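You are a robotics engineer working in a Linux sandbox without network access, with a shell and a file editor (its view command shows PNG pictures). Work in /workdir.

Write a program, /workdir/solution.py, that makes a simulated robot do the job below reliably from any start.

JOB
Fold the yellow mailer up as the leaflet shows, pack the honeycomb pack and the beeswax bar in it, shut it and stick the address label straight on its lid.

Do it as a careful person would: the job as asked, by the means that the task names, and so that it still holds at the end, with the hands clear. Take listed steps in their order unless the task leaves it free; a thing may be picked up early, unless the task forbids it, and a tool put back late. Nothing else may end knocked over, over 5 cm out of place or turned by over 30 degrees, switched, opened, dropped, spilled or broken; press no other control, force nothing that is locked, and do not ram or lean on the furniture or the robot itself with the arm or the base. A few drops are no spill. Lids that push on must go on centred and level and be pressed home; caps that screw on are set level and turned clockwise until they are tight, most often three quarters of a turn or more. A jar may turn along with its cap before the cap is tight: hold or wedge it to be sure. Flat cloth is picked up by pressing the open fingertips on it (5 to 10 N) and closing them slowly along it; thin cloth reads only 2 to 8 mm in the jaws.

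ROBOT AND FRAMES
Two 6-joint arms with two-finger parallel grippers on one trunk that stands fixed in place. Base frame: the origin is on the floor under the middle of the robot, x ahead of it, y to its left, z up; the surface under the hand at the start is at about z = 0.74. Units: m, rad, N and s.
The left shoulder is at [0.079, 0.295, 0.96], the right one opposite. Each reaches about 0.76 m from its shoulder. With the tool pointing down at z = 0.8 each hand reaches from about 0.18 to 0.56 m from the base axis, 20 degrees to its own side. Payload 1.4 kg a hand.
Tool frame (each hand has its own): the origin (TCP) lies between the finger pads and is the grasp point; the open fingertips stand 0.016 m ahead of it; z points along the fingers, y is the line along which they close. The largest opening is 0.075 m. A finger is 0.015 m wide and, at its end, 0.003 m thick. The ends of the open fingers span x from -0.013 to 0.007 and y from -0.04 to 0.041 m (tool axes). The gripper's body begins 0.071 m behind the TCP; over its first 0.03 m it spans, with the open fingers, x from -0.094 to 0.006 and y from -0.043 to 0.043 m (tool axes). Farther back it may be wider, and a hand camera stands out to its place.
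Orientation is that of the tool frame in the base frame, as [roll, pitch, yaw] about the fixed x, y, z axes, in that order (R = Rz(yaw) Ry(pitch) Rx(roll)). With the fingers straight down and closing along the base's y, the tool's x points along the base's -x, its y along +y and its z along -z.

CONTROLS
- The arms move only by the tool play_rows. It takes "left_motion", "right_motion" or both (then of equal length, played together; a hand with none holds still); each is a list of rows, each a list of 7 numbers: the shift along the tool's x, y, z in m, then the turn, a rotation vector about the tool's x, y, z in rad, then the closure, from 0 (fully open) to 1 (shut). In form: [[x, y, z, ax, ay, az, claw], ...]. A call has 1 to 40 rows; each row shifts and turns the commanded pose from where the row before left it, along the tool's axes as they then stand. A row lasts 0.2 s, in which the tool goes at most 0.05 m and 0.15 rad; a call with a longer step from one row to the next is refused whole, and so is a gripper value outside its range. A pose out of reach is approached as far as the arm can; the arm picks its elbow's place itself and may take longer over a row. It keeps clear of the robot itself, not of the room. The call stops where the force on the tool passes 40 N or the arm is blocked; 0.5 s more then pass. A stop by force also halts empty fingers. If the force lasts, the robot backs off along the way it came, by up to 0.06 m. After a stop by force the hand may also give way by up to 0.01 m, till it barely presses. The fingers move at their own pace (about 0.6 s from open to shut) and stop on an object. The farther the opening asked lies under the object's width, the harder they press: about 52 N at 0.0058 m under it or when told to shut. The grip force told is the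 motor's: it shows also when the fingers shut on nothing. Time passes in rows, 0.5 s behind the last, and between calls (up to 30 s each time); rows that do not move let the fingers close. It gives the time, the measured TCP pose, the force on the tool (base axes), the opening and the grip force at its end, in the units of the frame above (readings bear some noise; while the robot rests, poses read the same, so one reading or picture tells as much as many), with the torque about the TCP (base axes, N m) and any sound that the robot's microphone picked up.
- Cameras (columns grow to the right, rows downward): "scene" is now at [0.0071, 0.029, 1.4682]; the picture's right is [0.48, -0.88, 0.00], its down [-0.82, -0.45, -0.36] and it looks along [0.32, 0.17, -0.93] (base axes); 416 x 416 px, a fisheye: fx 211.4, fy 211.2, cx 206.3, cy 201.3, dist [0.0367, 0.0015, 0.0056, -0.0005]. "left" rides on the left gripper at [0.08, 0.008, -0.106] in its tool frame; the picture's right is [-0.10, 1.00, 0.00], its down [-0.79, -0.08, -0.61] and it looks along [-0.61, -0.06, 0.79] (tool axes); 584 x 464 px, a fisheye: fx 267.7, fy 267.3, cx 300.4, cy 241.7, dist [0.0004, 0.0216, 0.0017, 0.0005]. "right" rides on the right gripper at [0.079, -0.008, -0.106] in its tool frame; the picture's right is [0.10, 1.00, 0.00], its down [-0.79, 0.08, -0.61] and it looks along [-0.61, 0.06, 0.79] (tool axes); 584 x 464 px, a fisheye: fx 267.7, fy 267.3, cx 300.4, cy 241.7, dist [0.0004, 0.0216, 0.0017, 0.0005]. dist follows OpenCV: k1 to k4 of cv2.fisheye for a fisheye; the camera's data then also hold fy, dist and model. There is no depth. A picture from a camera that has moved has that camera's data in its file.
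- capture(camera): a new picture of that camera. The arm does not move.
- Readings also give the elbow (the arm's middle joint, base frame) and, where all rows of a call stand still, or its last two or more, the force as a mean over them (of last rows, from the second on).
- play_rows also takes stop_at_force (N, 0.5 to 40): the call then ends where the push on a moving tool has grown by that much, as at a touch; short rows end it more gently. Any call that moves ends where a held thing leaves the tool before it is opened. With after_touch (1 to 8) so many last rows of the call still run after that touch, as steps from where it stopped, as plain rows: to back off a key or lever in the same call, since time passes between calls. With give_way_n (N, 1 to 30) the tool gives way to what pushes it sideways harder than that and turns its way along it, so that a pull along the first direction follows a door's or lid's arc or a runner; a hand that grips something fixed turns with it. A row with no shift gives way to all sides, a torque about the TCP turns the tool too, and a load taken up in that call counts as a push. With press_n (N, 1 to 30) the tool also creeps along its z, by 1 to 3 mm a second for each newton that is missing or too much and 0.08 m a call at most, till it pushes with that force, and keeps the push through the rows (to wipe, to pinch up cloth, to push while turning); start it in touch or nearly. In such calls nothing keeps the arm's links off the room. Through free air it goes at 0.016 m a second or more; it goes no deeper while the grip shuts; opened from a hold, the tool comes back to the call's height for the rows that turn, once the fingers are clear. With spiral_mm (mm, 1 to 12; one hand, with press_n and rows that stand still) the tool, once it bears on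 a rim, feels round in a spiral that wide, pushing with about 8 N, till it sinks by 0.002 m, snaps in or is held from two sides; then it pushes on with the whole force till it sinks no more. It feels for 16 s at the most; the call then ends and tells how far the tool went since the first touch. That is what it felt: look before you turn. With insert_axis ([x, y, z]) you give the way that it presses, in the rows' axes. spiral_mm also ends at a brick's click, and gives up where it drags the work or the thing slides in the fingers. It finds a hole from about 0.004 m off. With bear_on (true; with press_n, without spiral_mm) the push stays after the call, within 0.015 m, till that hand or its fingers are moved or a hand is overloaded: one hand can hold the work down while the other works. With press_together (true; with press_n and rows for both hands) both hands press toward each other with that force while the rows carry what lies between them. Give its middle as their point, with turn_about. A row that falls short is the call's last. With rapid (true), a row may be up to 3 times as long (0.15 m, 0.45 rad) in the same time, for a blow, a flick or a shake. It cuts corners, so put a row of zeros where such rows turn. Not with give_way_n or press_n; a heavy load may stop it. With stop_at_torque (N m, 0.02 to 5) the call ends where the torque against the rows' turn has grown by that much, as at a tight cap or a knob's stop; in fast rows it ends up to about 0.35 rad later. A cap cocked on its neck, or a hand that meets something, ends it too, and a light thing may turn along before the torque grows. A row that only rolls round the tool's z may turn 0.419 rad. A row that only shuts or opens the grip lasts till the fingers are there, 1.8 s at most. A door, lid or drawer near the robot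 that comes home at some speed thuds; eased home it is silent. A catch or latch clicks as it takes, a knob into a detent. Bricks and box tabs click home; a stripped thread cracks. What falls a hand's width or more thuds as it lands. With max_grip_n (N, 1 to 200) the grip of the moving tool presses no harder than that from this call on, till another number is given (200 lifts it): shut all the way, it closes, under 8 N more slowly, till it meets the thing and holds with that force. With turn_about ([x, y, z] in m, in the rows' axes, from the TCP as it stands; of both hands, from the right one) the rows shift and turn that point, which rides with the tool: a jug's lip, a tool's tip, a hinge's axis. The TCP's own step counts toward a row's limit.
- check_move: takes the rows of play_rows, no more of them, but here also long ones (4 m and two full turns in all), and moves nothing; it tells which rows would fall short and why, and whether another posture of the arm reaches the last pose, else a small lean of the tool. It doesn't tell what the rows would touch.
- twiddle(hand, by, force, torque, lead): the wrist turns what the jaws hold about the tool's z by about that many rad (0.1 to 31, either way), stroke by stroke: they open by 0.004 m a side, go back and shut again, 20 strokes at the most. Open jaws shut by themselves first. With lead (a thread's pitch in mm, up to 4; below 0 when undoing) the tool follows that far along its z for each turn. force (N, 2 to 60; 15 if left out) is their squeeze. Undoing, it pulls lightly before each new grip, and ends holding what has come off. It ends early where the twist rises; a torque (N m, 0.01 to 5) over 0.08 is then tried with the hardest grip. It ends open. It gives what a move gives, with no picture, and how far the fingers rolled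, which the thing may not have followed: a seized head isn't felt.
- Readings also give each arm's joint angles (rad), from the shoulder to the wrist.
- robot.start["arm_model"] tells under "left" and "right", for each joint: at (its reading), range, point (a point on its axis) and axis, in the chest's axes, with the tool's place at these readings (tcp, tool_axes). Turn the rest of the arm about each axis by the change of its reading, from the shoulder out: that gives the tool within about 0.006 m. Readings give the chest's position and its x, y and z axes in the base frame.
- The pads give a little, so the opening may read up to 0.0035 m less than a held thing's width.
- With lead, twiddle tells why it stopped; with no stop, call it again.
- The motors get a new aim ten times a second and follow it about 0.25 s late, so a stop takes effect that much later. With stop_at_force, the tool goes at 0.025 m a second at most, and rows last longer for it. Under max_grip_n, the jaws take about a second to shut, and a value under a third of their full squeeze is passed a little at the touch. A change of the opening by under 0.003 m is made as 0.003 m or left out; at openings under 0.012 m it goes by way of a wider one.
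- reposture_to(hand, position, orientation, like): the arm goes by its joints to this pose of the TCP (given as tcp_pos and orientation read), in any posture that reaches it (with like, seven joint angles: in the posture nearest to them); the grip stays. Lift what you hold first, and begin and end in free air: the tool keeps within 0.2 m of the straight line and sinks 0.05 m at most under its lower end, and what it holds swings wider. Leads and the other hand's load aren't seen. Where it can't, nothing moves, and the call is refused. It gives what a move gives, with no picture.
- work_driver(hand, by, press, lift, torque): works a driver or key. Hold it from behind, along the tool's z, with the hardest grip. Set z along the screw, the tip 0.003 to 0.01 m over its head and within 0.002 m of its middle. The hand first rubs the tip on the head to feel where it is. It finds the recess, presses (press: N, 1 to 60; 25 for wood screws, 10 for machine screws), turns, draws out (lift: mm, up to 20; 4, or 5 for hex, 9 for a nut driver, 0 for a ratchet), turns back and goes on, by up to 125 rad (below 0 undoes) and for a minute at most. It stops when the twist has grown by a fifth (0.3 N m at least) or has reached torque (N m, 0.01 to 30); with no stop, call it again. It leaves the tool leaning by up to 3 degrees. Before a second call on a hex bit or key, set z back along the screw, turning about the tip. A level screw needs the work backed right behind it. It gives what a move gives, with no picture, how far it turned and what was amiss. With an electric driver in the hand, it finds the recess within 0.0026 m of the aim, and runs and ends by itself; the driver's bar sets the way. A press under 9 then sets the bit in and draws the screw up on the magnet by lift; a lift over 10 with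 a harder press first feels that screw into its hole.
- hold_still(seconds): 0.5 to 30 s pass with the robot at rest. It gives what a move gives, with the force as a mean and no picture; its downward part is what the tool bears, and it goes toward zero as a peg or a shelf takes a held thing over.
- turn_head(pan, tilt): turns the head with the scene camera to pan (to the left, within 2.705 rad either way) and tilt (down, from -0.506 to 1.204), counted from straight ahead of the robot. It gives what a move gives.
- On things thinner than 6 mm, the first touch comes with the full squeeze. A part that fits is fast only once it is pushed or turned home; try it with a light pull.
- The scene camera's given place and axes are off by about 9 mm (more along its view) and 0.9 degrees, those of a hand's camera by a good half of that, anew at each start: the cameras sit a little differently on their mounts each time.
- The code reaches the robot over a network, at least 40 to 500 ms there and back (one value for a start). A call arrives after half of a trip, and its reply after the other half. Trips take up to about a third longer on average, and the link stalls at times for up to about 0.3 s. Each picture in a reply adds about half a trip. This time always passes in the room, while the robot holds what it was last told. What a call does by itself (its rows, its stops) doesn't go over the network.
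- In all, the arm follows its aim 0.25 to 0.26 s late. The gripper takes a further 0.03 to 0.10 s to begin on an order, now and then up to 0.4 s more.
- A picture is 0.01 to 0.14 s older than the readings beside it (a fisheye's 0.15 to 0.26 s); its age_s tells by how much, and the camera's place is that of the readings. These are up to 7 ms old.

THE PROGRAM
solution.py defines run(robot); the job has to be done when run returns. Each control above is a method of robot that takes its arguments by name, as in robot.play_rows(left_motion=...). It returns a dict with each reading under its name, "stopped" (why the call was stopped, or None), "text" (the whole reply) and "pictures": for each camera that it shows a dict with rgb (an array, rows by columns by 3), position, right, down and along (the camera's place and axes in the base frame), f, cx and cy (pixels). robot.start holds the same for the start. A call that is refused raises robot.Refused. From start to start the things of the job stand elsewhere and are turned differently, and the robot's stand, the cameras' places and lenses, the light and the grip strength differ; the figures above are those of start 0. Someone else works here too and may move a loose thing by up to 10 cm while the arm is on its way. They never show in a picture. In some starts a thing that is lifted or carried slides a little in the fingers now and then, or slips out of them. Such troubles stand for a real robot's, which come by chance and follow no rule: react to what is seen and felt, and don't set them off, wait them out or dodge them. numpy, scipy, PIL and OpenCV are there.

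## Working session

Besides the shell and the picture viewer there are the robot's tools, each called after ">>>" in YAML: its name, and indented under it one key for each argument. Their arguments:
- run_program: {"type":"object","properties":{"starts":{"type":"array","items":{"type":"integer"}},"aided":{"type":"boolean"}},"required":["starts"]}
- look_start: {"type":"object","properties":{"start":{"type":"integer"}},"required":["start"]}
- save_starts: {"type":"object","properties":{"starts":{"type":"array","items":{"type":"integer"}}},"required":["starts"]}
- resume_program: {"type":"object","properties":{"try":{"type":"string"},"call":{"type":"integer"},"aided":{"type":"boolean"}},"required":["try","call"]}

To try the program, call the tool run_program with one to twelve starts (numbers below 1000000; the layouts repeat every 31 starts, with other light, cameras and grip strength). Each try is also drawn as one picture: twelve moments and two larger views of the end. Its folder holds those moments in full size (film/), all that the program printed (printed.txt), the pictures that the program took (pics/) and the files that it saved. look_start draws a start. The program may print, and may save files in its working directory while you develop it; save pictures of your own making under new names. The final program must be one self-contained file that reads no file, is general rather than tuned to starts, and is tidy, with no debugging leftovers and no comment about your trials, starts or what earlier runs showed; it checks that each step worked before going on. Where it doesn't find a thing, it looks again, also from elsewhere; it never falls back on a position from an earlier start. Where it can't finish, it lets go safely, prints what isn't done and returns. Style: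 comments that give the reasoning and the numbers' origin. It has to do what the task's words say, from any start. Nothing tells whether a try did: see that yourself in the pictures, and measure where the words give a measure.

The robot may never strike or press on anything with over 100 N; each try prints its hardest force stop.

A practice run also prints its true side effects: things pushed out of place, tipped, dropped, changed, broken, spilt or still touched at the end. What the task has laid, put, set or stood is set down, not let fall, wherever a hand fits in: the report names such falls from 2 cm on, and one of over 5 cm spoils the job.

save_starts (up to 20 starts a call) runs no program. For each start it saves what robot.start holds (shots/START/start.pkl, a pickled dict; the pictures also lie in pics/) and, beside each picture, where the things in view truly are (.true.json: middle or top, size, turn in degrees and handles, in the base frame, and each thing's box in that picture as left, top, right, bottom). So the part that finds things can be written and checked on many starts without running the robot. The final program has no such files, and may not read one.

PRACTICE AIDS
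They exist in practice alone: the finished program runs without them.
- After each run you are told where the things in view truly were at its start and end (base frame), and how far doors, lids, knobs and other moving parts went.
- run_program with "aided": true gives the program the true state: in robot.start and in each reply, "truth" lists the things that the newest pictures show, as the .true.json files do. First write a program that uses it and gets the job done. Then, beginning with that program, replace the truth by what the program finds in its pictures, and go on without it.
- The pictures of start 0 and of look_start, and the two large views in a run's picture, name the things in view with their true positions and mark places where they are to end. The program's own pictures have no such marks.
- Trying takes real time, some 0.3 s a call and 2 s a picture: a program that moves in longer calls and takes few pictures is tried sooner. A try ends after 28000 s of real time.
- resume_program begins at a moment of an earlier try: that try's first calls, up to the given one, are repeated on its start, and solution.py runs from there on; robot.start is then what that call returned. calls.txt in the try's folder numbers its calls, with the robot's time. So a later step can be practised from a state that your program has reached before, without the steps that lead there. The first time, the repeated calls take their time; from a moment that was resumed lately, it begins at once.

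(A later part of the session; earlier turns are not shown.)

```bash
cd /workdir/dev; sed -n 800,1215p ../solution.py
```

```text
    def __init__(self, view, known):
        opened = lambda mask: grown(~grown(~mask, 0.007), 0.007)
        blue = view.map("yellow") < -0.5
        _, parts, stats, _ = cv2.connectedComponentsWithStats(np.uint8(opened(blue)))
        top = fill([RASTER[blue & (parts > 0) & (stats[parts, cv2.CC_STAT_AREA] * CELL ** 2 > 0.01)]])
        self.inside = distance(~top)
        # card may hang over the front edge; behind the table's middle, whatever is not blue may be the leaflet
        self.other = opened(~blue & ~grown(view.covers(*known), 0.012) & (top | (RASTER[..., 0] > 0.5)))
        rim = RASTER[::4, ::4][(self.other & grown(~self.other, 0.012) & (RASTER[..., 0] < 0.8))[::4, ::4]]
        # the height of such things is not known, so the hands take them for walls as high as the leaflet
        self.wall = np.vstack([np.c_[rim, np.full(len(rim), TABLE + z)] for z in np.arange(0, 0.28, 0.012)])

    def clearance(self, things):
        """How far each cell is from the nearest obstacle; below 0 inside one."""
        taken = self.other | fill(body for thing in things for body in thing.bodies())
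        return distance(taken) - distance(~taken)

    def station(self, work, fixed, loose, near, spread):
        """A place for the mailer, its front toward the robot: near a wanted one, with room for the work and on the
        table."""
        free, goods = self.clearance(fixed), [distance(fill(thing.bodies())) for thing in loose]

        def cost(box):
            # 18 mm of room cover the errors of sight and sliding; goods in the way only cost the time to move them
            points = placed(work, box)
            short = max(0.018 - look_up(free, points).min(), 0.025 - look_up(self.inside, box.p(0, -81, 0)), 0)
            return (np.sum(((np.array([box.x, box.y]) - near) / spread) ** 2) + (short / 0.004) ** 2
                    + sum(0.7 * (look_up(good, points).min() < 0.025) for good in goods))

        return min((Box(x, y, -90) for x in np.arange(0.38, 0.451, 0.005)
                    for y in np.arange(-0.12, 0.261, 0.005)), key=cost)


class Route:
    """The cheapest ways to slide and turn the flat blank to a goal, on a grid of 2 cm and 10 degrees."""

    STEP = np.array([0.02, 0.02, 10])
    MOVES = np.array([move for move in np.ndindex(3, 3, 3) if move != (1, 1, 1)]) - 1
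    # a turn of 10 degrees takes the fingertips about 3 cm
    LENGTHS = np.linalg.norm(MOVES * [0.02, 0.02, 0.03], axis=1)

    def __init__(self, table, fixed, loose, goal):
        self.goal, self.first = goal, np.r_[goal.p(*PIVOT)[:2], goal.yaw] - self.STEP * [10, 18, 0]
        free, goods = table.clearance(fixed), distance(fill(body for thing in loose for body in thing.bodies()))
        middles = (np.stack(np.meshgrid(range(21), range(37), indexing="ij"), -1) * 0.02 + self.first[:2])
        # a pose costs more where the blank is near an obstacle, hangs over the edge, is far from the hands, or meets
        # the goods
        cost = np.zeros((21, 37, 36))
        for k in range(36):
            points = middles[:, :, None] + ((BLANK - PIVOT) @ rz(goal.yaw + 10 * k).T)[:, :2] / 1000
            near = np.maximum(0.045 - look_up(free, points).min(2), 0) / 0.01
            hanging = np.maximum(np.mean(look_up(table.inside, points) == 0, 2) - 0.05, 0) / 0.05
            far = np.maximum(np.linalg.norm((middles - [0.43, 0]) * [1, 0.5], axis=2) - 0.08, 0) / 0.03
            hitting, clearing = np.mean(look_up(free, points) <= 0, 2), look_up(goods, points).min(2) < 0.03
            cost[..., k] = 1 + near ** 3 + 1000 * hitting + hanging ** 2 + far ** 2 + clearing
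        # the turns wrap round, but the places must not
        cost[[0, -1]] = cost[:, [0, -1]] = 1e6
        self.cost, self.togo = cost, np.full(cost.shape, np.inf)
        self.togo[10, 18, 0] = 0
        for _ in range(70):
            for move, length in zip(self.MOVES, self.LENGTHS):
                self.togo = np.minimum(self.togo, np.roll(self.togo, -move, (0, 1, 2)) + cost * length)

    def poses(self, box):
        """The blank's poses from where it is to the goal."""
        here = np.r_[box.p(*PIVOT)[:2], box.yaw]
        node, path = np.clip(np.round((here - self.first) / self.STEP).astype(int), [1, 1, -999], [19, 35, 999]), [here]
        index = lambda node: tuple(np.transpose(node % self.cost.shape))
        while self.togo[index(node)] > 0:
            node = node + self.MOVES[np.argmin(self.togo[index(node + self.MOVES)]
                                               + self.cost[index(node)] * self.LENGTHS)]
            path.append(self.first + node * self.STEP)
        path = np.array(path[:max(len(path) - 1, 1)] + [self.first + node * self.STEP])
        # smooth the grid's steps out
        path[1:-1] = (path[:-2] + path[1:-1] + path[2:]) / 3
        return [box.at(*(np.array([x, y]) - (rz(yaw) @ PIVOT)[:2] / 1000), yaw) for x, y, yaw in path]


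# ======== What all steps need

OTHER = {"left": "right", "right": "left"}
# the front edge of the robot's trunk, on which the arms stand
TRUNK = skin(block((0.1, 0.14), (-0.4, 0.4), (0.85, 0.9)), 0.015)
# Of each thing: its size in mm, the height it lies at, its kind of colour, and the side of the table where the search
# begins.
THINGS = {"feeder": ((120, 112, 76), TABLE, "dark", -0.3), "label": ((50, 80, 0.2), TABLE + 0.0755, "white", -0.3),
          "bar": ((75, 32, 20), TABLE, "yellow", 0.3), "pack": ((84, 57, 27), TABLE, "pale", 0.3)}
GOODS = ("pack", "bar")
FLOOR = TABLE + CARD / 1000


def gap(points, tree):
    """The least distance between two sets of points, up to 4 cm."""
    return min(tree.query(points, distance_upper_bound=0.04)[0].min(), 0.04)


def near(a, b, metres, degrees, symmetry=360):
    """Whether two poses lie within some distance and angle of each other."""
    turn = (a.yaw - b.yaw + symmetry / 2) % symmetry - symmetry / 2
    return np.hypot(a.x - b.x, a.y - b.y) < metres and abs(turn) < degrees


class Room:
    """How much room a hand has, as a part of what it needs: 38 mm to the robot, 10 mm to card and things, 15 mm over
    the table."""

    def __init__(self, arm, hard, soft):
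        self.arm = arm
        self.hard, self.soft = cKDTree(np.vstack([TRUNK] + hard)), cKDTree(np.vstack([TRUNK] + soft))

    def at(self, q, claw, aim=None):
        """At an aim, unlike on the way to it, the fingers' ends may come down to the table."""
        points, pose = self.arm.shape(q, claw), self.arm.aim_at(q, claw)
        low = points[np.linalg.norm(points - pose.p, axis=1) > 0.06, 2] if aim else points[:, 2]
        # The robot stops short of an order that takes a hand too near its trunk's edge. It goes by the pose as
        # ordered, which for a hard push lies 20 mm beyond the true one.
        p, R = self.arm.order(q, aim or pose)
        ordered = (points - pose.p) @ pose.R @ R.T + p + R @ TIP
        ahead = ordered[(ordered[:, 2] < 0.89) & (np.abs(ordered[:, 1]) < 0.43), 0].min(initial=1) - self.arm.limit
        return min(gap(points, self.hard) / 0.038, gap(points, self.soft) / 0.01,
                   (low.min() - TABLE) / 0.015, ahead / 0.012)

    def best(self, choices, aims=lambda choice: choice, least=-1.0):
        """The first of the choices whose aims are all in reach and have room, else the one that has most."""
        best = (least, None)
        for choice in choices:
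            room = 1.0
            for aim in aims(choice):
                q = self.arm.posture(aim)
                room = min(room, least if q is None else self.at(q, aim.claw, aim))
                if room <= best[0]:
                    break
            if room > best[0]:
                best = (room, choice)
            if room >= 1:
                break
        if best[1] is None:
            raise Upset(f"the {self.arm.name} hand does not reach there")
        return best[1]


class Worker:
    """What all steps need: moving through free air, pressing, pinching, and knowing where things are."""

    def __init__(self, robot):
        self.rig = Rig(robot)
        self.arms = self.rig.arms
        self.eyes = Eyes(self.rig)
        # only the middle of the first search: the blank is looked for within 35 cm of it, turned any way
        self.box = Box(0.45, 0, 0)
        # at the last look: the angles that fitted best, and the part of its silhouette that the mailer left unfilled,
        # in square cm
        self.seeming, self.misfit = {}, 0.0
        self.things = {}
        # where each hand took up what it carries
        self.origins = {}
        self.table = None

    def room(self, hand, folds=(), beside=None, but=()):
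        """The room left by the things and the card (but for those named), by the card in further states (folds),
        and by the other hand at some aims (beside)."""
        other = self.arms[OTHER[hand]]
        beside = [other.aim] if beside is None else beside
        soft = [fold if isinstance(fold, np.ndarray) else self.box.standing(fold, but) for fold in (None, *folds)]
        soft += [thing.points() for name, thing in self.things.items() if name not in but]
        soft += [self.table.wall] if self.table else []
        return Room(self.arms[hand], [other.sweep(beside)] if beside else [], soft)

    def travel(self, hand, goal, rest=0):
        """Go through free air. Lines between postures stay in reach; detours lead over the top or round by the
        shoulder."""
        arm, room, out = self.arms[hand], self.room(hand), -SIGN[hand]
        start = arm.aim
        posture = lambda aim, q=arm.q_home: arm.solve(aim.tip(), aim.R, q)[0]
        first, last = arm.q_goal, posture(goal)
        enough = min(1, room.at(first, start.claw) * 0.9, room.at(last, goal.claw) * 0.9)
        lifts = np.array([(0, 0, 0), (0, 0, 0.06), (0, 0, 0.13),
                          (-0.05, out * 0.06, 0.08), (0, out * 0.12, 0.1), (0, 0, 0.22)])
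        outs = [posture(start.but(lift), first) for lift in lifts]
        ins = [posture(goal.but(lift), last) for lift in lifts]
        middles = [[]] + [[posture(Aim([0.33, out * 0.33, TABLE + z], DOWN, 0))] for z in (0.16, 0.26)]
        routes = [[first, a] + middle + [b, last] for a in outs for b in ins for middle in middles]
        known = {}

        def leg(a, b):
            if (id(a), id(b)) not in known:
                postures = np.linspace(a, b, int(np.abs(b - a).max() / 0.05) + 2)
                known[id(a), id(b)] = min(room.at(q, start.claw if a is first else goal.claw) for q in postures)
            return known[id(a), id(b)]

        best = (-np.inf, None)
        for route in sorted(routes, key=lambda route: np.linalg.norm(np.diff(route, axis=0), axis=1).sum()):
            least = np.inf
            for a, b in zip(route, route[1:]):
                least = min(least, leg(a, b))
                if least <= best[0]:
                    break
            else:
                best = (least, route)
                if least >= enough:
                    break
        # the steps stay a little under a row's limits, so that the arm keeps to the route
        path = []
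        for a, b in zip(best[1], best[1][1:]):
            p, q = arm.aim_at(a, 0), arm.aim_at(b, 0)
            rows = max(np.linalg.norm(q.p - p.p) / 0.04,
                       np.linalg.norm(rotvec(p.R.T @ q.R)) / 0.125, np.abs(b - a).max() / 0.15)
            path += [arm.aim_at(q, start.claw if a is first else goal.claw)
                     for q in np.linspace(a, b, int(np.ceil(rows - 0.02)) + 1)[1:]]
        self.rig.go(hand, *path, goal, step=0.049, turn=0.148, rest=rest)
        # In free air the hand rests within 6 mm of its aim. If it does not, the rows start from another pose than is
        # thought, which would put all later ones off.
        if np.linalg.norm(arm.where() - goal.p) > 0.009:
            self.rig.anchor(hand)
            self.rig.go(hand, goal, rest=rest)

    def touch(self, hand, aim):
        """Come down on something, and give the shift from the aim to its true height. The calibration leaves up to 5 mm
        of doubt about that. The arm yields 0.7 mm to a newton, and the hand another 0.2 mm, which the readings do not
        show."""
        arm = self.arms[hand]
        self.rig.go(hand, aim.but(UP * 0.004), aim.but(-UP * 0.004), step=0.004, rest=1)
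        # in free air the reading stays within 4 N and the hand within 4 mm of its aim
        if arm.force[2] < 7 and arm.where()[2] - arm.aim.p[2] < 0.0055:
            self.rig.go(hand, aim.but(-UP * 0.008), rest=1)
        return UP * (arm.where()[2] - aim.p[2] + 0.0002 * arm.force[2])

    def press(self, hand, aim, force):
        """Touch first, then bear on: a fingertip that is loaded in the air runs sideways."""
        self.bear(hand, aim.but(self.touch(hand, aim)), force)

    def bear(self, hand, aim, force):
        """Push down on what the fingertip touches."""
        arm = self.arms[hand]
        self.rig.go(hand, aim.but(-UP * 0.0002 * force, push=-UP * force), rest=1)
        # a hand that leans bends more than is allowed for
        if arm.force[2] < 0.9 * force:
            self.rig.go(hand, arm.aim.but(push=-UP * min(2.1 * force - arm.force[2], 1.5 * force)), rest=1)

    def pressing(self, hand, points):
        """Ways to press on some points with the lowest corner of the shut fingertips, upright hands first."""
        turns = [tool(rz(yaw) @ Y, rz(yaw) @ -X, lean, pitch)
                 for yaw in sorted(range(-120, 121, 20), key=lambda yaw: abs(yaw - 10 * SIGN[hand]))
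                 for pitch in (0, 15, 30, 42) for lean in (0, -15, 15, -30, 30, -42, 42)]
        return [[Aim(p, R, 1, corner(R)) for p in points]
                for R in sorted(turns, key=lambda R: round(R[2, 2], 3)) if R[2, 2] < -0.63]

    def pinch(self, hand, aim, depth=0.03, shut=None):
        """Come along the fingers, and shut them on card."""
        self.travel(hand, aim.but(-aim.R[:, 2] * depth))
        self.confirm()
        self.rig.go(hand, aim, step=0.015, max_grip_n=200)
        self.rig.go(hand, shut or aim.but(claw=1), rest=1)
        self.check_pinch(hand)

    def check_pinch(self, hand):
        # card of 2.6 mm reads 1.3 to 2.5 mm, since the pads give
        if self.arms[hand].width < 0.0007:
            raise Upset(f"the {hand} hand has no card between its fingers")

    def let_go(self, hand, depth=0.045):
        """Open the jaws a little, and back off along the fingers."""
        aim = self.arms[hand].aim
        aim = aim.but(claw=min(aim.claw, claw(25)), push=np.zeros(3), twist=np.zeros(3))
        self.rig.go(hand, aim, rest=2, max_grip_n=200)
        self.rig.go(hand, aim.but(-aim.R[:, 2] * depth), step=0.02)

    def stow(self, *hands):
        """Let go of the card, and take the hands out of the scene camera's view of the table."""
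        for hand in hands or HANDS:
            with contextlib.suppress(Upset):
                self.withdraw(hand)
            # a hand that has met something on the way backs off from there and looks for another way
            if hand in self.rig.blocked:
                self.withdraw(hand)

    def withdraw(self, hand):
        """End a pinch or a push, and go to the side of the trunk."""
        arm, aside = self.arms[hand], Aim([0.22, -SIGN[hand] * 0.52, 0.97], rz(-SIGN[hand] * 40) @ DOWN, 1)
        blocked = hand in self.rig.blocked
        self.rig.blocked.discard(hand)
        if (blocked or arm.aim.claw == 1) and arm.width > 0.0007 and not len(arm.load):
            self.let_go(hand)
        elif blocked or arm.aim.push.any():
            slack = arm.aim.but(push=np.zeros(3))
            self.rig.go(hand, slack, slack.but(-slack.R[:, 2] * 0.01 + UP * 0.015))
        if not np.allclose(arm.aim.p, aside.p, atol=0.03):
            self.travel(hand, aside)

    def give_up(self):
        """Take back what is carried, let go, and get out of the way."""
        for hand, arm in self.arms.items():
            with contextlib.suppress(Upset, self.rig.robot.Refused):
                if len(arm.load):
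                    self.travel(hand, self.origins[hand].but(UP * 0.02))
                    self.rig.go(hand, self.origins[hand], step=0.005, rest=1)
                    arm.load = Arm.load
                    self.rig.go(hand, arm.aim.but(claw=0), arm.aim.but(UP * 0.05, claw=0), step=0.01, max_grip_n=200)
                self.stow(hand)

    def views(self):
        """Pictures of the table to search in: straight ahead, then with the head turned other ways."""
        self.stow()
        yield self.eyes.view()
        for pan, tilt in ((0.5, 1.1), (-0.5, 1.1), (0, 0.9)):
            self.rig.robot.turn_head(pan=pan, tilt=tilt)
            self.rig.wait(0.5)
            view = self.eyes.view()
            self.rig.robot.turn_head(pan=0, tilt=1.2)
            yield view

    def locate(self, view, box, *wider):
        """The mailer in a picture: where it was, or else in ever wider searches (metres, degrees). Gives it, the part
        of its outline that was found, and the creases' angles as they seem."""
        loose = {name: 8 for name, angle in box.angles.items() if angle}
        best, found = view.refine(box, "yellow", loose)
        for reach, turn in ((0.13, 35), *wider):
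            other, better = view.refine(view.match(box, "yellow", reach, range(-turn, turn + 1, 5))[0],
                                        "yellow", loose, (8, 5, 3, 2))
            if better > 1.2 * found:
                best, found = other, better
            if found > 0.7:
                break
        return box.at(best.x, best.y, best.yaw), found, best.angles

    def glance(self, view, others=(), wider=()):
        """Find the mailer, folded as is thought unless one of some other states fills its silhouette better by 5 square
        cm. Tells whether it was seen."""
        fits = [self.locate(view, self.box.at(self.box.x, self.box.y, self.box.yaw, **state), *wider)
                for state in ({}, *others)]
        gains = [view.agreement(box) + 5 * (k == 0) for k, (box, *_) in enumerate(fits)]
        box, found, seeming = fits[np.argmax(gains)]
        if found > 0.35:
            self.box, self.seeming, self.misfit = box, seeming, view.misses(box)
        return found > 0.35

    def look(self, *others):
        """Find the mailer and whatever else has been moved. Gives the picture."""
        for view in self.views():
            # the folded box looks much the same from behind, so only the flat blank is tried all the way round
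            if self.glance(view, others, [(0.35, 80 if self.box.angles["back"] else 180)]):
                gone = [name for name, thing in self.things.items()
                        if thing.base == FLOOR or thing.base == TABLE and view.misses(thing) > 4]
                for name in gone + ["label"] * ("feeder" in gone and "label" in self.things):
                    self.find(name, view)
                return view
        raise Unfinished("the mailer was not found")

    def moved(self):
        """The mailer may have been moved while a hand was on its way; the table then shows where card should be."""
        return self.eyes.view().misses(self.box) > self.misfit + 4

    def confirm(self):
        if self.moved():
            raise Upset("the mailer is not where it was")

    def besides(self, name):
        return [thing for other, thing in self.things.items() if other != name]

    def likeliest(self, name, rough, match):
        """The best match, and its score, of a thing at a rough place. One of the goods that has fallen may lie on its
        side, but that has to show clearly."""
        length, width, height = THINGS[name][0]
        lying = lambda *size: match(Thing(rough.x, rough.y, rough.yaw, size, rough.base))
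        flat = lying(length, width, height)
        tipped = lying(length, height, width) if name in GOODS else flat
        return tipped if tipped[1] > flat[1] + 0.06 else flat

    def spot(self, view, name, reach):
        """A thing's place in one picture, or None."""
        size, base, kind, side = THINGS[name]
        known = name != "label" and grown(view.covers(self.box, *self.besides(name)), 0.004)
        last = self.things.get(name, Thing(0.45, side, 0, size, base))
        rough, _ = view.match(Thing(last.x, last.y, last.yaw, last.size, base if name in GOODS else last.base),
                              kind, reach, range(0, 180, 10), known)
        # the silhouette changes with the place, so it is drawn anew where the thing was found
        thing, score = self.likeliest(name, rough, lambda thing: view.match(thing, kind, 0.04, range(-8, 9, 4), known))
        thing, found = view.refine(thing, kind, radii=(5, 3, 2) if view.source[0] == "scene" else (12, 7, 4, 2))
        # a thing in plain view scores 0.55 to 0.95, one that is partly hidden less
        return thing if score > 0.42 and found > 0.25 else None

    def boxed(self, view, name):
        """The place of one of the goods inside the open box, or None."""
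        box = self.box
        if name in GOODS and box.angles["right inner"]:
            opening = fill([view.shadow(placed(block((-86, 86), (-53, 53), [58]), box))])
            blind = ~opening | grown(view.covers(*self.besides(name)), 0.004)
            thing, score = self.likeliest(name, Thing(box.x, box.y, box.yaw, None, FLOOR),
                                          lambda thing: view.match(thing, "bright", 0.08, range(0, 180, 5), blind, 0))
            # the smooth shading of an empty floor scores up to 0.3, a sharp outline about 0.5
            return thing if score > 0.38 else None

    def find(self, name, view=None):
        """Search the box and the table for a thing, in new pictures too if need be."""
        for view in itertools.chain([view] if view else [], self.views()):
            thing = self.boxed(view, name) or self.spot(view, name, 0.4)
            if thing:
                self.things[name] = thing
                return thing
        raise Unfinished(f"the {name} was not found")

    def viewpoints(self, hand, count):
        """Postures of many kinds from which a hand's camera sees the blank in the half of its picture that the fingers
        leave free."""
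        arm, room, middle, chosen = self.arms[hand], self.room(hand), self.box.p(*PIVOT), []
        out = np.degrees(np.arctan2(*(middle - arm.point[0])[1::-1]))
        for turn, lean, pitch, back in qmc.Halton(4, seed=len(self.eyes.sights)).random(300):
            R = rz(out + 160 * turn - 80) @ tool(Y, -X, 70 * lean - 35, 45 * pitch)
            aim = Aim(middle - R @ (unit([-0.35, 0, 1]) * (0.22 + 0.11 * back) + [0.08, 0, -0.122]), R, 1)
            q = arm.posture(aim)
            if q is not None and aim.p[2] > TABLE + 0.07 and room.at(q, 1) >= 1:
                chosen.append((q, aim))
                if len(chosen) == count:
                    break
        while chosen:
```

```bash
cd /workdir/dev; sed -n 1215,1600p ../solution.py
```

```text
        while chosen:
            chosen.sort(key=lambda choice: np.abs(choice[0] - arm.q_goal).max())
            yield chosen.pop(0)[1]

    def calibrate(self, count):
        """The readings are some degrees off. The blank's known outline, seen from many postures, tells by how much."""
        eyes, todo, view = self.eyes, list(HANDS), self.look()
        eyes.blanks.append(self.box)
        eyes.sight(view)
        for _ in range(5):
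            hand, before, first = todo[0], self.box, len(eyes.sights)
            for aim in self.viewpoints(hand, count):
                self.travel(hand, aim, rest=1)
                eyes.sight(eyes.view(hand))
            view = self.look()
            # the pictures count only if the blank has lain still meanwhile
            if near(before, self.box, 0.004, 1) and len(eyes.sights) >= first + count // 2:
                todo.pop(0)
            else:
                del eyes.sights[first:]
                eyes.blanks.append(self.box)
            eyes.sight(view)
            if not todo:
                eyes.calibrate()
                for arm in self.arms.values():
                    arm.aim = arm.aim_at(arm.q_goal, arm.aim.claw)
                self.box = eyes.blanks[-1]
                return
        raise Unfinished("the hands' cameras did not see the blank well")


# ======== The steps

# Card creeps under load: in this many seconds a fold that is held has set as far as it will.
SETTLE = 7.0
# friction of card on the table
SLIDING = 0.5


def sprung(angle):
    """Where a crease comes to rest after a fold to this angle. A right angle thus takes a fold of about 160 degrees."""
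    return max(0.6 * (angle - 13), 0)


def chain(side, *angles):
    """The angles of a side's three creases."""
    return {f"{side} {name}": angle for name, angle in zip(("outer", "top", "inner"), angles)}


# a side that is locked, one that has been rolled but has sprung open, and one that lies flat
LOCKED, LOOSE, FLAT = (90, 90, 90), (52, 42, 66), (0, 0, 0)
# How a side is curled up: x and z of the inner fingertip, the hand's lean, its opening and its push. The tip lifts the
# edge and goes up the outer wall. Over the top the jaws open, so that it rides down the inner wall while the outer
# finger keeps the outer wall upright.
CURL = [(205, 19, 35, 0, 2), (194, 34, 35, 0, 2), (178, 47, 35, 0, 2),
        (150, 66, 38, 0), (120, 77, 40, 15), (98, 78, 40, 35), (79, 73, 32, 58),
        (64, 62, 18, 70), (60, 50, 6, 70), (60, 40, 0, 58), (60, 31, 0, 43), (61, 24, 0, 39), (73, 15, 0, 27)]
# A side that has sprung open is taken from above. The outer finger sets the outer wall upright before the inner one
# comes down.
RECURL = [(75, 83, 45, 75), (62, 70, 43, 57, 3), (60, 52, 22, 47, 1.5), (60, 40, 8, 44)]


class Job(Worker):
    """The steps of the job. Places on the mailer are in its own axes, in mm."""

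    def __init__(self, robot):
        super().__init__(robot)
        self.stations, self.route = {}, None
        # the farthest that the lid and the tuck flap have been folded
        self.most = {"lid": 0, "tuck": 0}
        # where the right hand tries for the middle of the right wall's rim, the likeliest place first
        self.rims = [94.5, 98.5, 90.5, 102.5, 86.5]

    def steps(self):
        """The ears are folded while the walls beside them leave room for a hand; the order is otherwise the
        leaflet's."""
        step = lambda action, *args, states=(): partial(self.attempt, partial(action, *args), *states)
        fold = lambda panel, *action: step(*action, states=[{panel: angle} for angle in (90, 45, 20, 0)])
        failures = [{"back": back, **chain("left", *side)}
                    for back, side in ((46, LOOSE), (46, FLAT), (20, FLAT), (0, FLAT))]
        return [("find the things", self.survey),
                ("slide the blank into reach", self.prepare),
                ("fold the right back ear", fold("right back ear", self.back_ear, "right")),
                ("fold the front wall", fold("front", self.front)),
                ("fold the left front ear", fold("left front ear", self.front_ear, "left")),
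                ("fold the left back ear", fold("left back ear", self.back_ear, "left")),
                ("fold the right front ear", fold("right front ear", self.front_ear, "right")),
                ("raise the back wall and lock the left side",
                 partial(self.lock, self.left_wall, {"back": 90, **chain("left", *LOCKED)}, *failures)),
                ("lock the right side",
                 partial(self.lock, self.right_wall, *[chain("right", *side) for side in (LOCKED, LOOSE, FLAT)])),
                ("press the sides home", step(self.seat)),
                ("pack the goods", self.pack),
                ("fold the wings", self.wings),
                ("fold the tuck flap", step(self.tuck)),
                ("shut the lid", step(self.close)),
                ("turn the box for the label", self.turn_box),
                ("stick the label on", self.label)]

    def attempt(self, action, *states):
        """Do a step, look at the outcome, and try again if need be. states: how the card is to stand, and how else it
        may."""
        for _ in range(4):
            try:
                action()
                trouble = None
            except Upset as upset:
                trouble = upset
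            self.look(*states)
            if states[0].items() <= self.box.angles.items() if states else trouble is None:
                return
        raise Unfinished(trouble or "the card springs back")

    def lock(self, action, *states):
        """Only the clicks of its two tabs tell a side that is locked from one that merely stands."""
        clicks = self.rig.clicks
        for _ in range(3):
            self.attempt(action, *states)
            if self.rig.clicks >= clicks + 2:
                return
        print("A side stands, but its tabs were not heard to click.")

    # ---- making room

    def survey(self):
        """Find everything, and choose the mailer's places for the flat work, the right side's roll and the lid."""
        for hand in HANDS:
            self.rig.anchor(hand)
        self.rig.robot.turn_head(pan=0, tilt=1.2)
        self.calibrate(8)
        view = self.look()
        for name in THINGS:
            self.find(name, view)
        self.table = table = Table(view, [self.box, *self.things.values()])
        fixed, loose = [self.things["feeder"], self.things["label"]], [self.things[name] for name in GOODS]
        # both hands reach all folds with the mailer 0.39 to 0.44 m ahead; the left hand does most at the lid
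        flat = table.station(FLAT_WORK, fixed, loose, (0.4, 0), (0.03, 0.08))
        self.stations = {"flat": flat, "roll": table.station(ROLL_WORK, fixed, [], (flat.x, flat.y), (0.03, 0.05)),
                         "lid": table.station(LID_WORK, fixed, [], (0.39, 0.07), (0.02, 0.02))}
        self.route = Route(table, fixed, loose, flat)

    def prepare(self):
        """The errors of the readings change with the posture, so they are measured once more where the work is done."""
        self.attempt(partial(self.bring, 0.008, 2.5))
        self.calibrate(6)

    def asides(self, name, used):
        """Places for one of the goods, best first, clear of the others and of some cells (used: the distance from
        them). Most kinds of grip reach it 0.31 to 0.43 m from the left shoulder and at least 0.36 m ahead, with its
        length pointing at that shoulder."""
        thing, shoulder = self.things[name], self.arms["left"].point[0, :2]
        room = np.minimum.reduce([used - 0.07, self.table.clearance(self.besides(name)) - 0.08,
                                  self.table.inside - 0.065, np.zeros_like(used)])
        reach = np.maximum(np.abs(np.linalg.norm(RASTER - shoulder, axis=2) - 0.37) - 0.06, 0)
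        way = np.linalg.norm(RASTER - [thing.x, thing.y], axis=2)
        cost = 20 * (reach - 2 * room) + 6 * np.maximum(0.36 - RASTER[..., 0], 0) + way
        for _ in range(16):
            place = RASTER.reshape(-1, 2)[cost.argmin()]
            yield Thing(*place, np.degrees(np.arctan2(*(place - shoulder)[::-1])), thing.size)
            cost[np.linalg.norm(RASTER - place, axis=2) < 0.03] = np.inf

    def clear_way(self):
        """Goods that lie where the blank or the hands have to go are set down farther out."""
        used = [body for box in self.route.poses(self.box) for body in box.bodies()]
        used += [placed(work, box)
                 for work, box in zip((FLAT_WORK[len(BLANK):], ROLL_WORK, LID_WORK), self.stations.values())]
        used = distance(fill(used))
        for name in sorted(GOODS, key=lambda name: -self.things[name].y):
            clear = lambda thing: look_up(used, thing.points()).min() > 0.012
            if not clear(self.things[name]):
                goal = next(self.asides(name, used))
                self.shift(name, lambda: goal, lambda thing: clear(thing) or near(thing, goal, 0.015, 180))

    def bring(self, metres=0.025, degrees=6):
        """Slide the blank to its station, stroke by stroke, unless it lies that near it."""
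        for _ in range(14):
            self.clear_way()
            if near(self.box, self.stations["flat"], metres, degrees):
                return
            poses = self.route.poses(self.box)
            # the rest of the way in equal strokes of up to 60 degrees or 18 cm
            strokes = np.ceil((len(poses) - 1) / 6)
            self.drag(poses[:int(np.ceil((len(poses) - 1) / strokes)) + 1])
            self.look()
            # a close hit leaves the most room, but is not worth more than a few strokes
            if len(poses) == 2:
                metres, degrees = min(metres * 1.5, 0.025), min(degrees * 1.5, 6)
        raise Unfinished("the blank could not be slid into place")

    def drag(self, poses, force=8.0):
        """Slide the blank through some poses. One hand's fingertips cannot turn it, so both hands press, far apart."""
        tracks = np.array([placed(self.box.spots(), box) for box in poses])
        free = self.table.clearance([self.things["feeder"], self.things["label"]])
        spare = np.minimum(look_up(self.table.inside, tracks).min(0) - 0.02, look_up(free, tracks).min(0) - 0.09)
        cost = {}
        for hand, arm in self.arms.items():
            # an upright hand works from 0.27 to 0.46 m from its shoulder; farther out it has to lean
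            reach = np.linalg.norm((tracks - arm.point[0])[..., :2], axis=2)
            short = np.minimum.reduce([spare, reach.min(0) - 0.27, tracks[..., 0].min(0) - 0.28, spare * 0])
            cost[hand] = np.maximum(reach.max(0) - 0.46, 0) ** 2 * 8 - 10 * short
        between = (tracks[:, :, None, 1] - tracks[:, None, :, 1]).min(0)
        score = np.minimum(between, 0.22) - 0.1 * between - cost["left"][:, None] - cost["right"]
        paths = {}
        for hand, spot in zip(HANDS, np.unravel_index(np.argmax(score), score.shape)):
            room, turns = self.room(hand, beside=[]), [tool(SIGN[hand] * Y, -X, 15, pitch) for pitch in range(0, 51, 3)]
            paths[hand] = [room.best((Aim(p, R, 1, corner(R)) for R in turns),
                                     lambda aim: [aim.but(push=-UP * force), aim.but(UP * 0.02)])
                           for p in tracks[:, spot]]
        for hand in HANDS:
            self.travel(hand, paths[hand][0].but(UP * 0.02))
        if self.moved():
            return
        self.rig.move({hand: [path[0].but(-UP * 0.002), path[0].but(push=-UP * force)]
                       for hand, path in paths.items()}, step=0.01)

        def pull(a, b):
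            # The soft arms would trail by a centimetre or two, so friction is fed forward. Not all of it, though:
            # to fall short is mended by going on, while to overshoot would start a swing to and fro.
            way = (b.p - a.p) / max(np.linalg.norm(b.p - a.p), 0.002)
            return b.but(push=(0.7 * SLIDING * way - UP) * force)

        self.rig.move({hand: [pull(a, b) for a, b in zip(path, path[1:])]
                       for hand, path in paths.items()}, step=0.012, rest=1)
        self.box = goal = poses[-1]
        # the card creeps under the fingertips and falls a tenth behind; on the last stroke the hands go on by what is
        # missing
        ends = {hand: path[-1] for hand, path in paths.items()}
        last = near(goal, self.stations["flat"], 0.001, 0.1)
        for limits in ((0.03, 12), (0.018, 7), (0.012, 5)) if last else ():
            # if the miss is large or does not shrink, the fingertips are slipping, and a new stroke does better
            seen = self.glance(self.eyes.view())
            if not seen or near(self.box, goal, 0.004, 1.2) or not near(self.box, goal, *limits):
                break
            farther = {hand: aim.but(p=goal.p(*self.box.local(aim.p))) for hand, aim in ends.items()}
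            if any(self.arms[hand].posture(aim) is None for hand, aim in farther.items()):
                break
            self.rig.move({hand: [pull(ends[hand], aim)] for hand, aim in farther.items()}, step=0.008, rest=1)
            self.box, ends = goal, farther
        self.rig.move({hand: [aim.but(push=-UP * force), aim, aim.but(UP * 0.03)] for hand, aim in ends.items()})

    # ---- folds that begin flat on the table

    def hold(self, hand, spots, work, folds=()):
        """Pin the card to the table at one of some spots, leaning so as to leave room for the other hand's aims (work)
        and for the card on its way (folds). 18 N give the card a hold of 9 N on the table."""
        poses = self.pressing(hand, [self.box.p(*spot, CARD) for spot in spots])
        # a later spot in the list counts as 8 degrees more of lean
        ranked = sorted(((np.degrees(np.arccos(-aim.R[2, 2])) + 8 * k, aim) for aims in poses
                         for k, aim in enumerate(aims)), key=lambda pair: pair[0])
        aim = self.room(hand, folds, work).best([aim for _, aim in ranked],
                                                lambda aim: [aim.but(push=-UP * 24), aim.but(UP * 0.02)])
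        self.travel(hand, aim.but(UP * 0.02))
        self.confirm()
        self.press(hand, aim, 18)
        # a leaning fingertip takes the card along by some millimetres as it comes to bear
        self.glance(self.eyes.view())

    def against(self, hand, *path, **options):
        """Push along the table while the hand that holds the card pushes back as hard, so that the card stays put."""
        other = self.arms[OTHER[hand]].aim
        back = [other.but(push=np.r_[-aim.push[:2], other.push[2]]) for aim in path]
        self.rig.move({hand: path, OTHER[hand]: back}, **options)

    def swing(self, hand, name, hinge, camera, least, marks):
        """Gives aims for the outer finger of the half open hand along an arc about a crease that lies on the table.
        They push toward the crease (push) and round it (drive). The hand is pitched just enough to reach the arc's
        marks."""

        def arc(pitch, angle, radius, push=0.0, lean=10, opening=30, drive=0.0):
            out = self.box.R @ [*PANELS[name][2], 0]
            R = tool(-out, self.box.R @ camera, lean, pitch)
            c, s = np.cos(np.radians(angle)), np.sin(np.radians(angle))
            along, normal = out * c + UP * s, out * s - UP * c
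            p = self.box.p(*hinge, CARD / 2) + (along * radius + normal * CARD / 2) / 1000
            return Aim(p, R, claw(opening), fingertip(R, out, opening), -along * push - normal * drive)

        room = self.room(hand, beside=[], but=[name])
        return partial(arc, room.best(range(least, 51, 3), lambda pitch: [arc(pitch, *mark) for mark in marks]))

    def crack(self, hand, arc, length, top, push):
        """A flat panel leaves no gap for a finger. Its edge is lifted by friction, which sets the crease by about 10
        degrees. Gives the table's height as the finger has felt it."""
        arm, start = self.arms[hand], arc(0, length + 8)
        self.travel(hand, start.but(UP * 0.025))
        for deep in (0.0035, 0.005, 0.0065):
            self.rig.go(hand, start.but(UP * 0.02), start.but(UP * 0.012), step=0.006)
            level = self.touch(hand, start)
            # the finger stays on the table while the push grows, or it would ride over the edge
            self.against(hand, start.but(level - UP * deep),
                         *[arc(0, length - 1, push).but(level - UP * deep * part) for part in (1, 0.85, 0.7, 0.55)])
            self.against(hand, arc(0, length - 1, push).but(level),
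                         *[arc(a, length - 1, push).but(level + UP * (0.001 + a / 12000))
                           for a in np.linspace(5, top, 7)])
            # with no edge to bear on, the push carries the finger on sideways, by 2.5 mm or more for each newton
            level_push = arm.aim.push * [1, 1, 0]
            slipped = (arm.where() - arm.aim.p) @ level_push > 0.0014 * level_push @ level_push
            self.against(hand, arc(top, length + 7).but(level), arc(top / 2, length + 9).but(level))
            if not slipped:
                break
        return level

    def over_fold(self, hand, name, arc, radius, angle, drive=0, force=None):
        """The finger, once under a panel, takes it over the top and lets it come back. If it is to bear down with some
        force at the end, each newton that is missing there stands for 1.2 degrees that are missing."""
        path = [arc(a, radius, 0, np.clip(32 - a / 5, 10, 20), 30, drive) for a in np.linspace(60, angle, 9)]
        self.against(hand, arc(48, radius - 1, 1, 20, 30, drive), *path, step=0.012)
        if force and self.arms[hand].force[2] < force:
            self.against(hand, arc(angle + min(1.2 * (force - self.arms[hand].force[2]), 9), radius, 0, 10, 30, drive),
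                         rest=1)
        self.rig.wait(SETTLE)
        self.against(hand, *[arc(a, radius + 2) for a in np.linspace(angle - 10, 70, 5)], step=0.02)
        self.rig.go(hand, self.arms[hand].aim.but(UP * 0.03))
        self.box.angles[name] = 90

    def back_ear(self, side):
        """Crack the ear's crease, get a finger under the ear and fold it over, while the other hand pins the floor."""
        self.bring()
        # the finger works 12 mm short of the ear's end, which leaves room for the errors of the readings
        s, name, length, radius, angle = SIGN[side], side + " back ear", 53.8, 42, 157
        marks = [(0, length + 7, 0, 20), (45, radius, 0, 20), (90, radius), (130, radius), (angle, radius)]
        arc, level = self.swing(side, name, (s * 94.7, 82), -Y, 10, marks), np.zeros(3)
        self.hold(OTHER[side], [(-s * 55, 25), (-s * 70, 30)], [arc(*mark) for mark in marks],
                  [{name: a} for a in np.linspace(0, angle, 16)])
        if self.box.angles[name] == 0:
            # an upright blade meets the edge with its whole end, which grips best
            level = self.crack(side, self.swing(side, name, (s * 94.7, 82), -Y, 0, [(0, length + 9), (42, length)]),
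                               length, 42, 9)
        else:
            self.travel(side, arc(0, length + 12, 0, 20).but(UP * 0.03))
        self.rig.go(side, arc(0, length + 5, 0, 20).but(level + UP * 0.002), step=0.008, rest=1)
        self.against(side, *[arc(a, length - 4 - a / 4, 3.5, 20).but(level + UP * 0.002)
                             for a in range(0, 37, 6)], step=0.01)
        self.over_fold(side, name, arc, radius, angle)

    def crack_side(self, side):
        """The finger takes the inner wall's edge between its two tabs. A push of over 9 N would buckle the innermost
        crease first; that would then take all of the roll, and the tabs would stay short of the floor."""
        s, marks = SIGN[side], [(0, 70), (60, 61)]
        if self.box.angles[side + " top"] == 0:
            arc = self.swing(side, side + " inner", (s * 157, -7), -Y, 0, marks)
            self.hold(OTHER[side], [(-s * 20, 0), (-s * 40, 0)], [arc(*mark) for mark in marks])
            self.crack(side, arc, 61, 60, 8.6)
            self.rig.go(side, self.arms[side].aim.but(UP * 0.02))
            self.box.angles[side + " top"] = 10
            self.look()

    def on_ear(self, side, back, pitch, opening):
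        """The hand astride a back ear that is folded in, with the back wall at some angle."""
        name = side + " back ear"
        p = self.box.on(name, (SIGN[side] * 130.7, 93, 0), {"back": back, name: 90})[0]
        return Aim(p, self.box.R @ tool(X, -Y, 0, pitch), claw(opening))

    def least_pitch(self, side):
        """The least pitch with which a hand reaches its back ear."""
        room = self.room(side, beside=[], but=PANELS)
        return room.best(range(0, 31, 3), lambda pitch: [self.on_ear(side, self.box.angles["back"], pitch, 30)])

    def crack_front(self):
        """The front wall's crease is too stiff for a lift by friction. So the left hand pins the wall to the table,
        and the right hand swings all the rest of the blank up by an ear."""
        pitch, angle = self.least_pitch("right"), 42
        hinge, turn = lambda: self.box.p(0, -59, CARD / 2), lambda a: rot(self.box.R @ X * np.radians(a))
        tipped = lambda *angles: [self.on_ear("right", 0, pitch, 0).turned(hinge(), turn(a))
                                  for a in np.linspace(*angles)]
        self.hold("left", [(-15, -81)], tipped(0, angle, 3),
                  [(placed(FACES["floor"], self.box) - hinge()) @ turn(angle + 5).T + hinge()])
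        self.pinch("right", self.on_ear("right", 0, pitch, 30))
        pin = self.arms["left"].aim.but(push=np.zeros(3))
        self.rig.go("right", *tipped(0, angle, 13), step=0.012, rest=12)
        # the pin goes before the blank is laid back, or the crease would be bent flat again
        self.rig.go("right", *tipped(angle, 20, 4), step=0.02)
        self.rig.go("left", pin, pin.but(UP * 0.035))
        self.rig.go("right", *tipped(20, 0, 4), step=0.015)
        self.box.angles["front"] = 20
        self.let_go("right")
        self.look()

    def front(self):
        """Crack the front wall's crease, get a finger under the wall and fold it over."""
        self.bring()
        if self.box.angles["front"] == 0:
            self.crack_front()
            self.bring()
        radius, angle = 45.5, 152
        marks = [(0, 64, 0, 25, 50), (0, radius, 0, 25, 50), (45, radius, 0, 20),
                 (90, radius), (130, radius), (angle, radius)]
```

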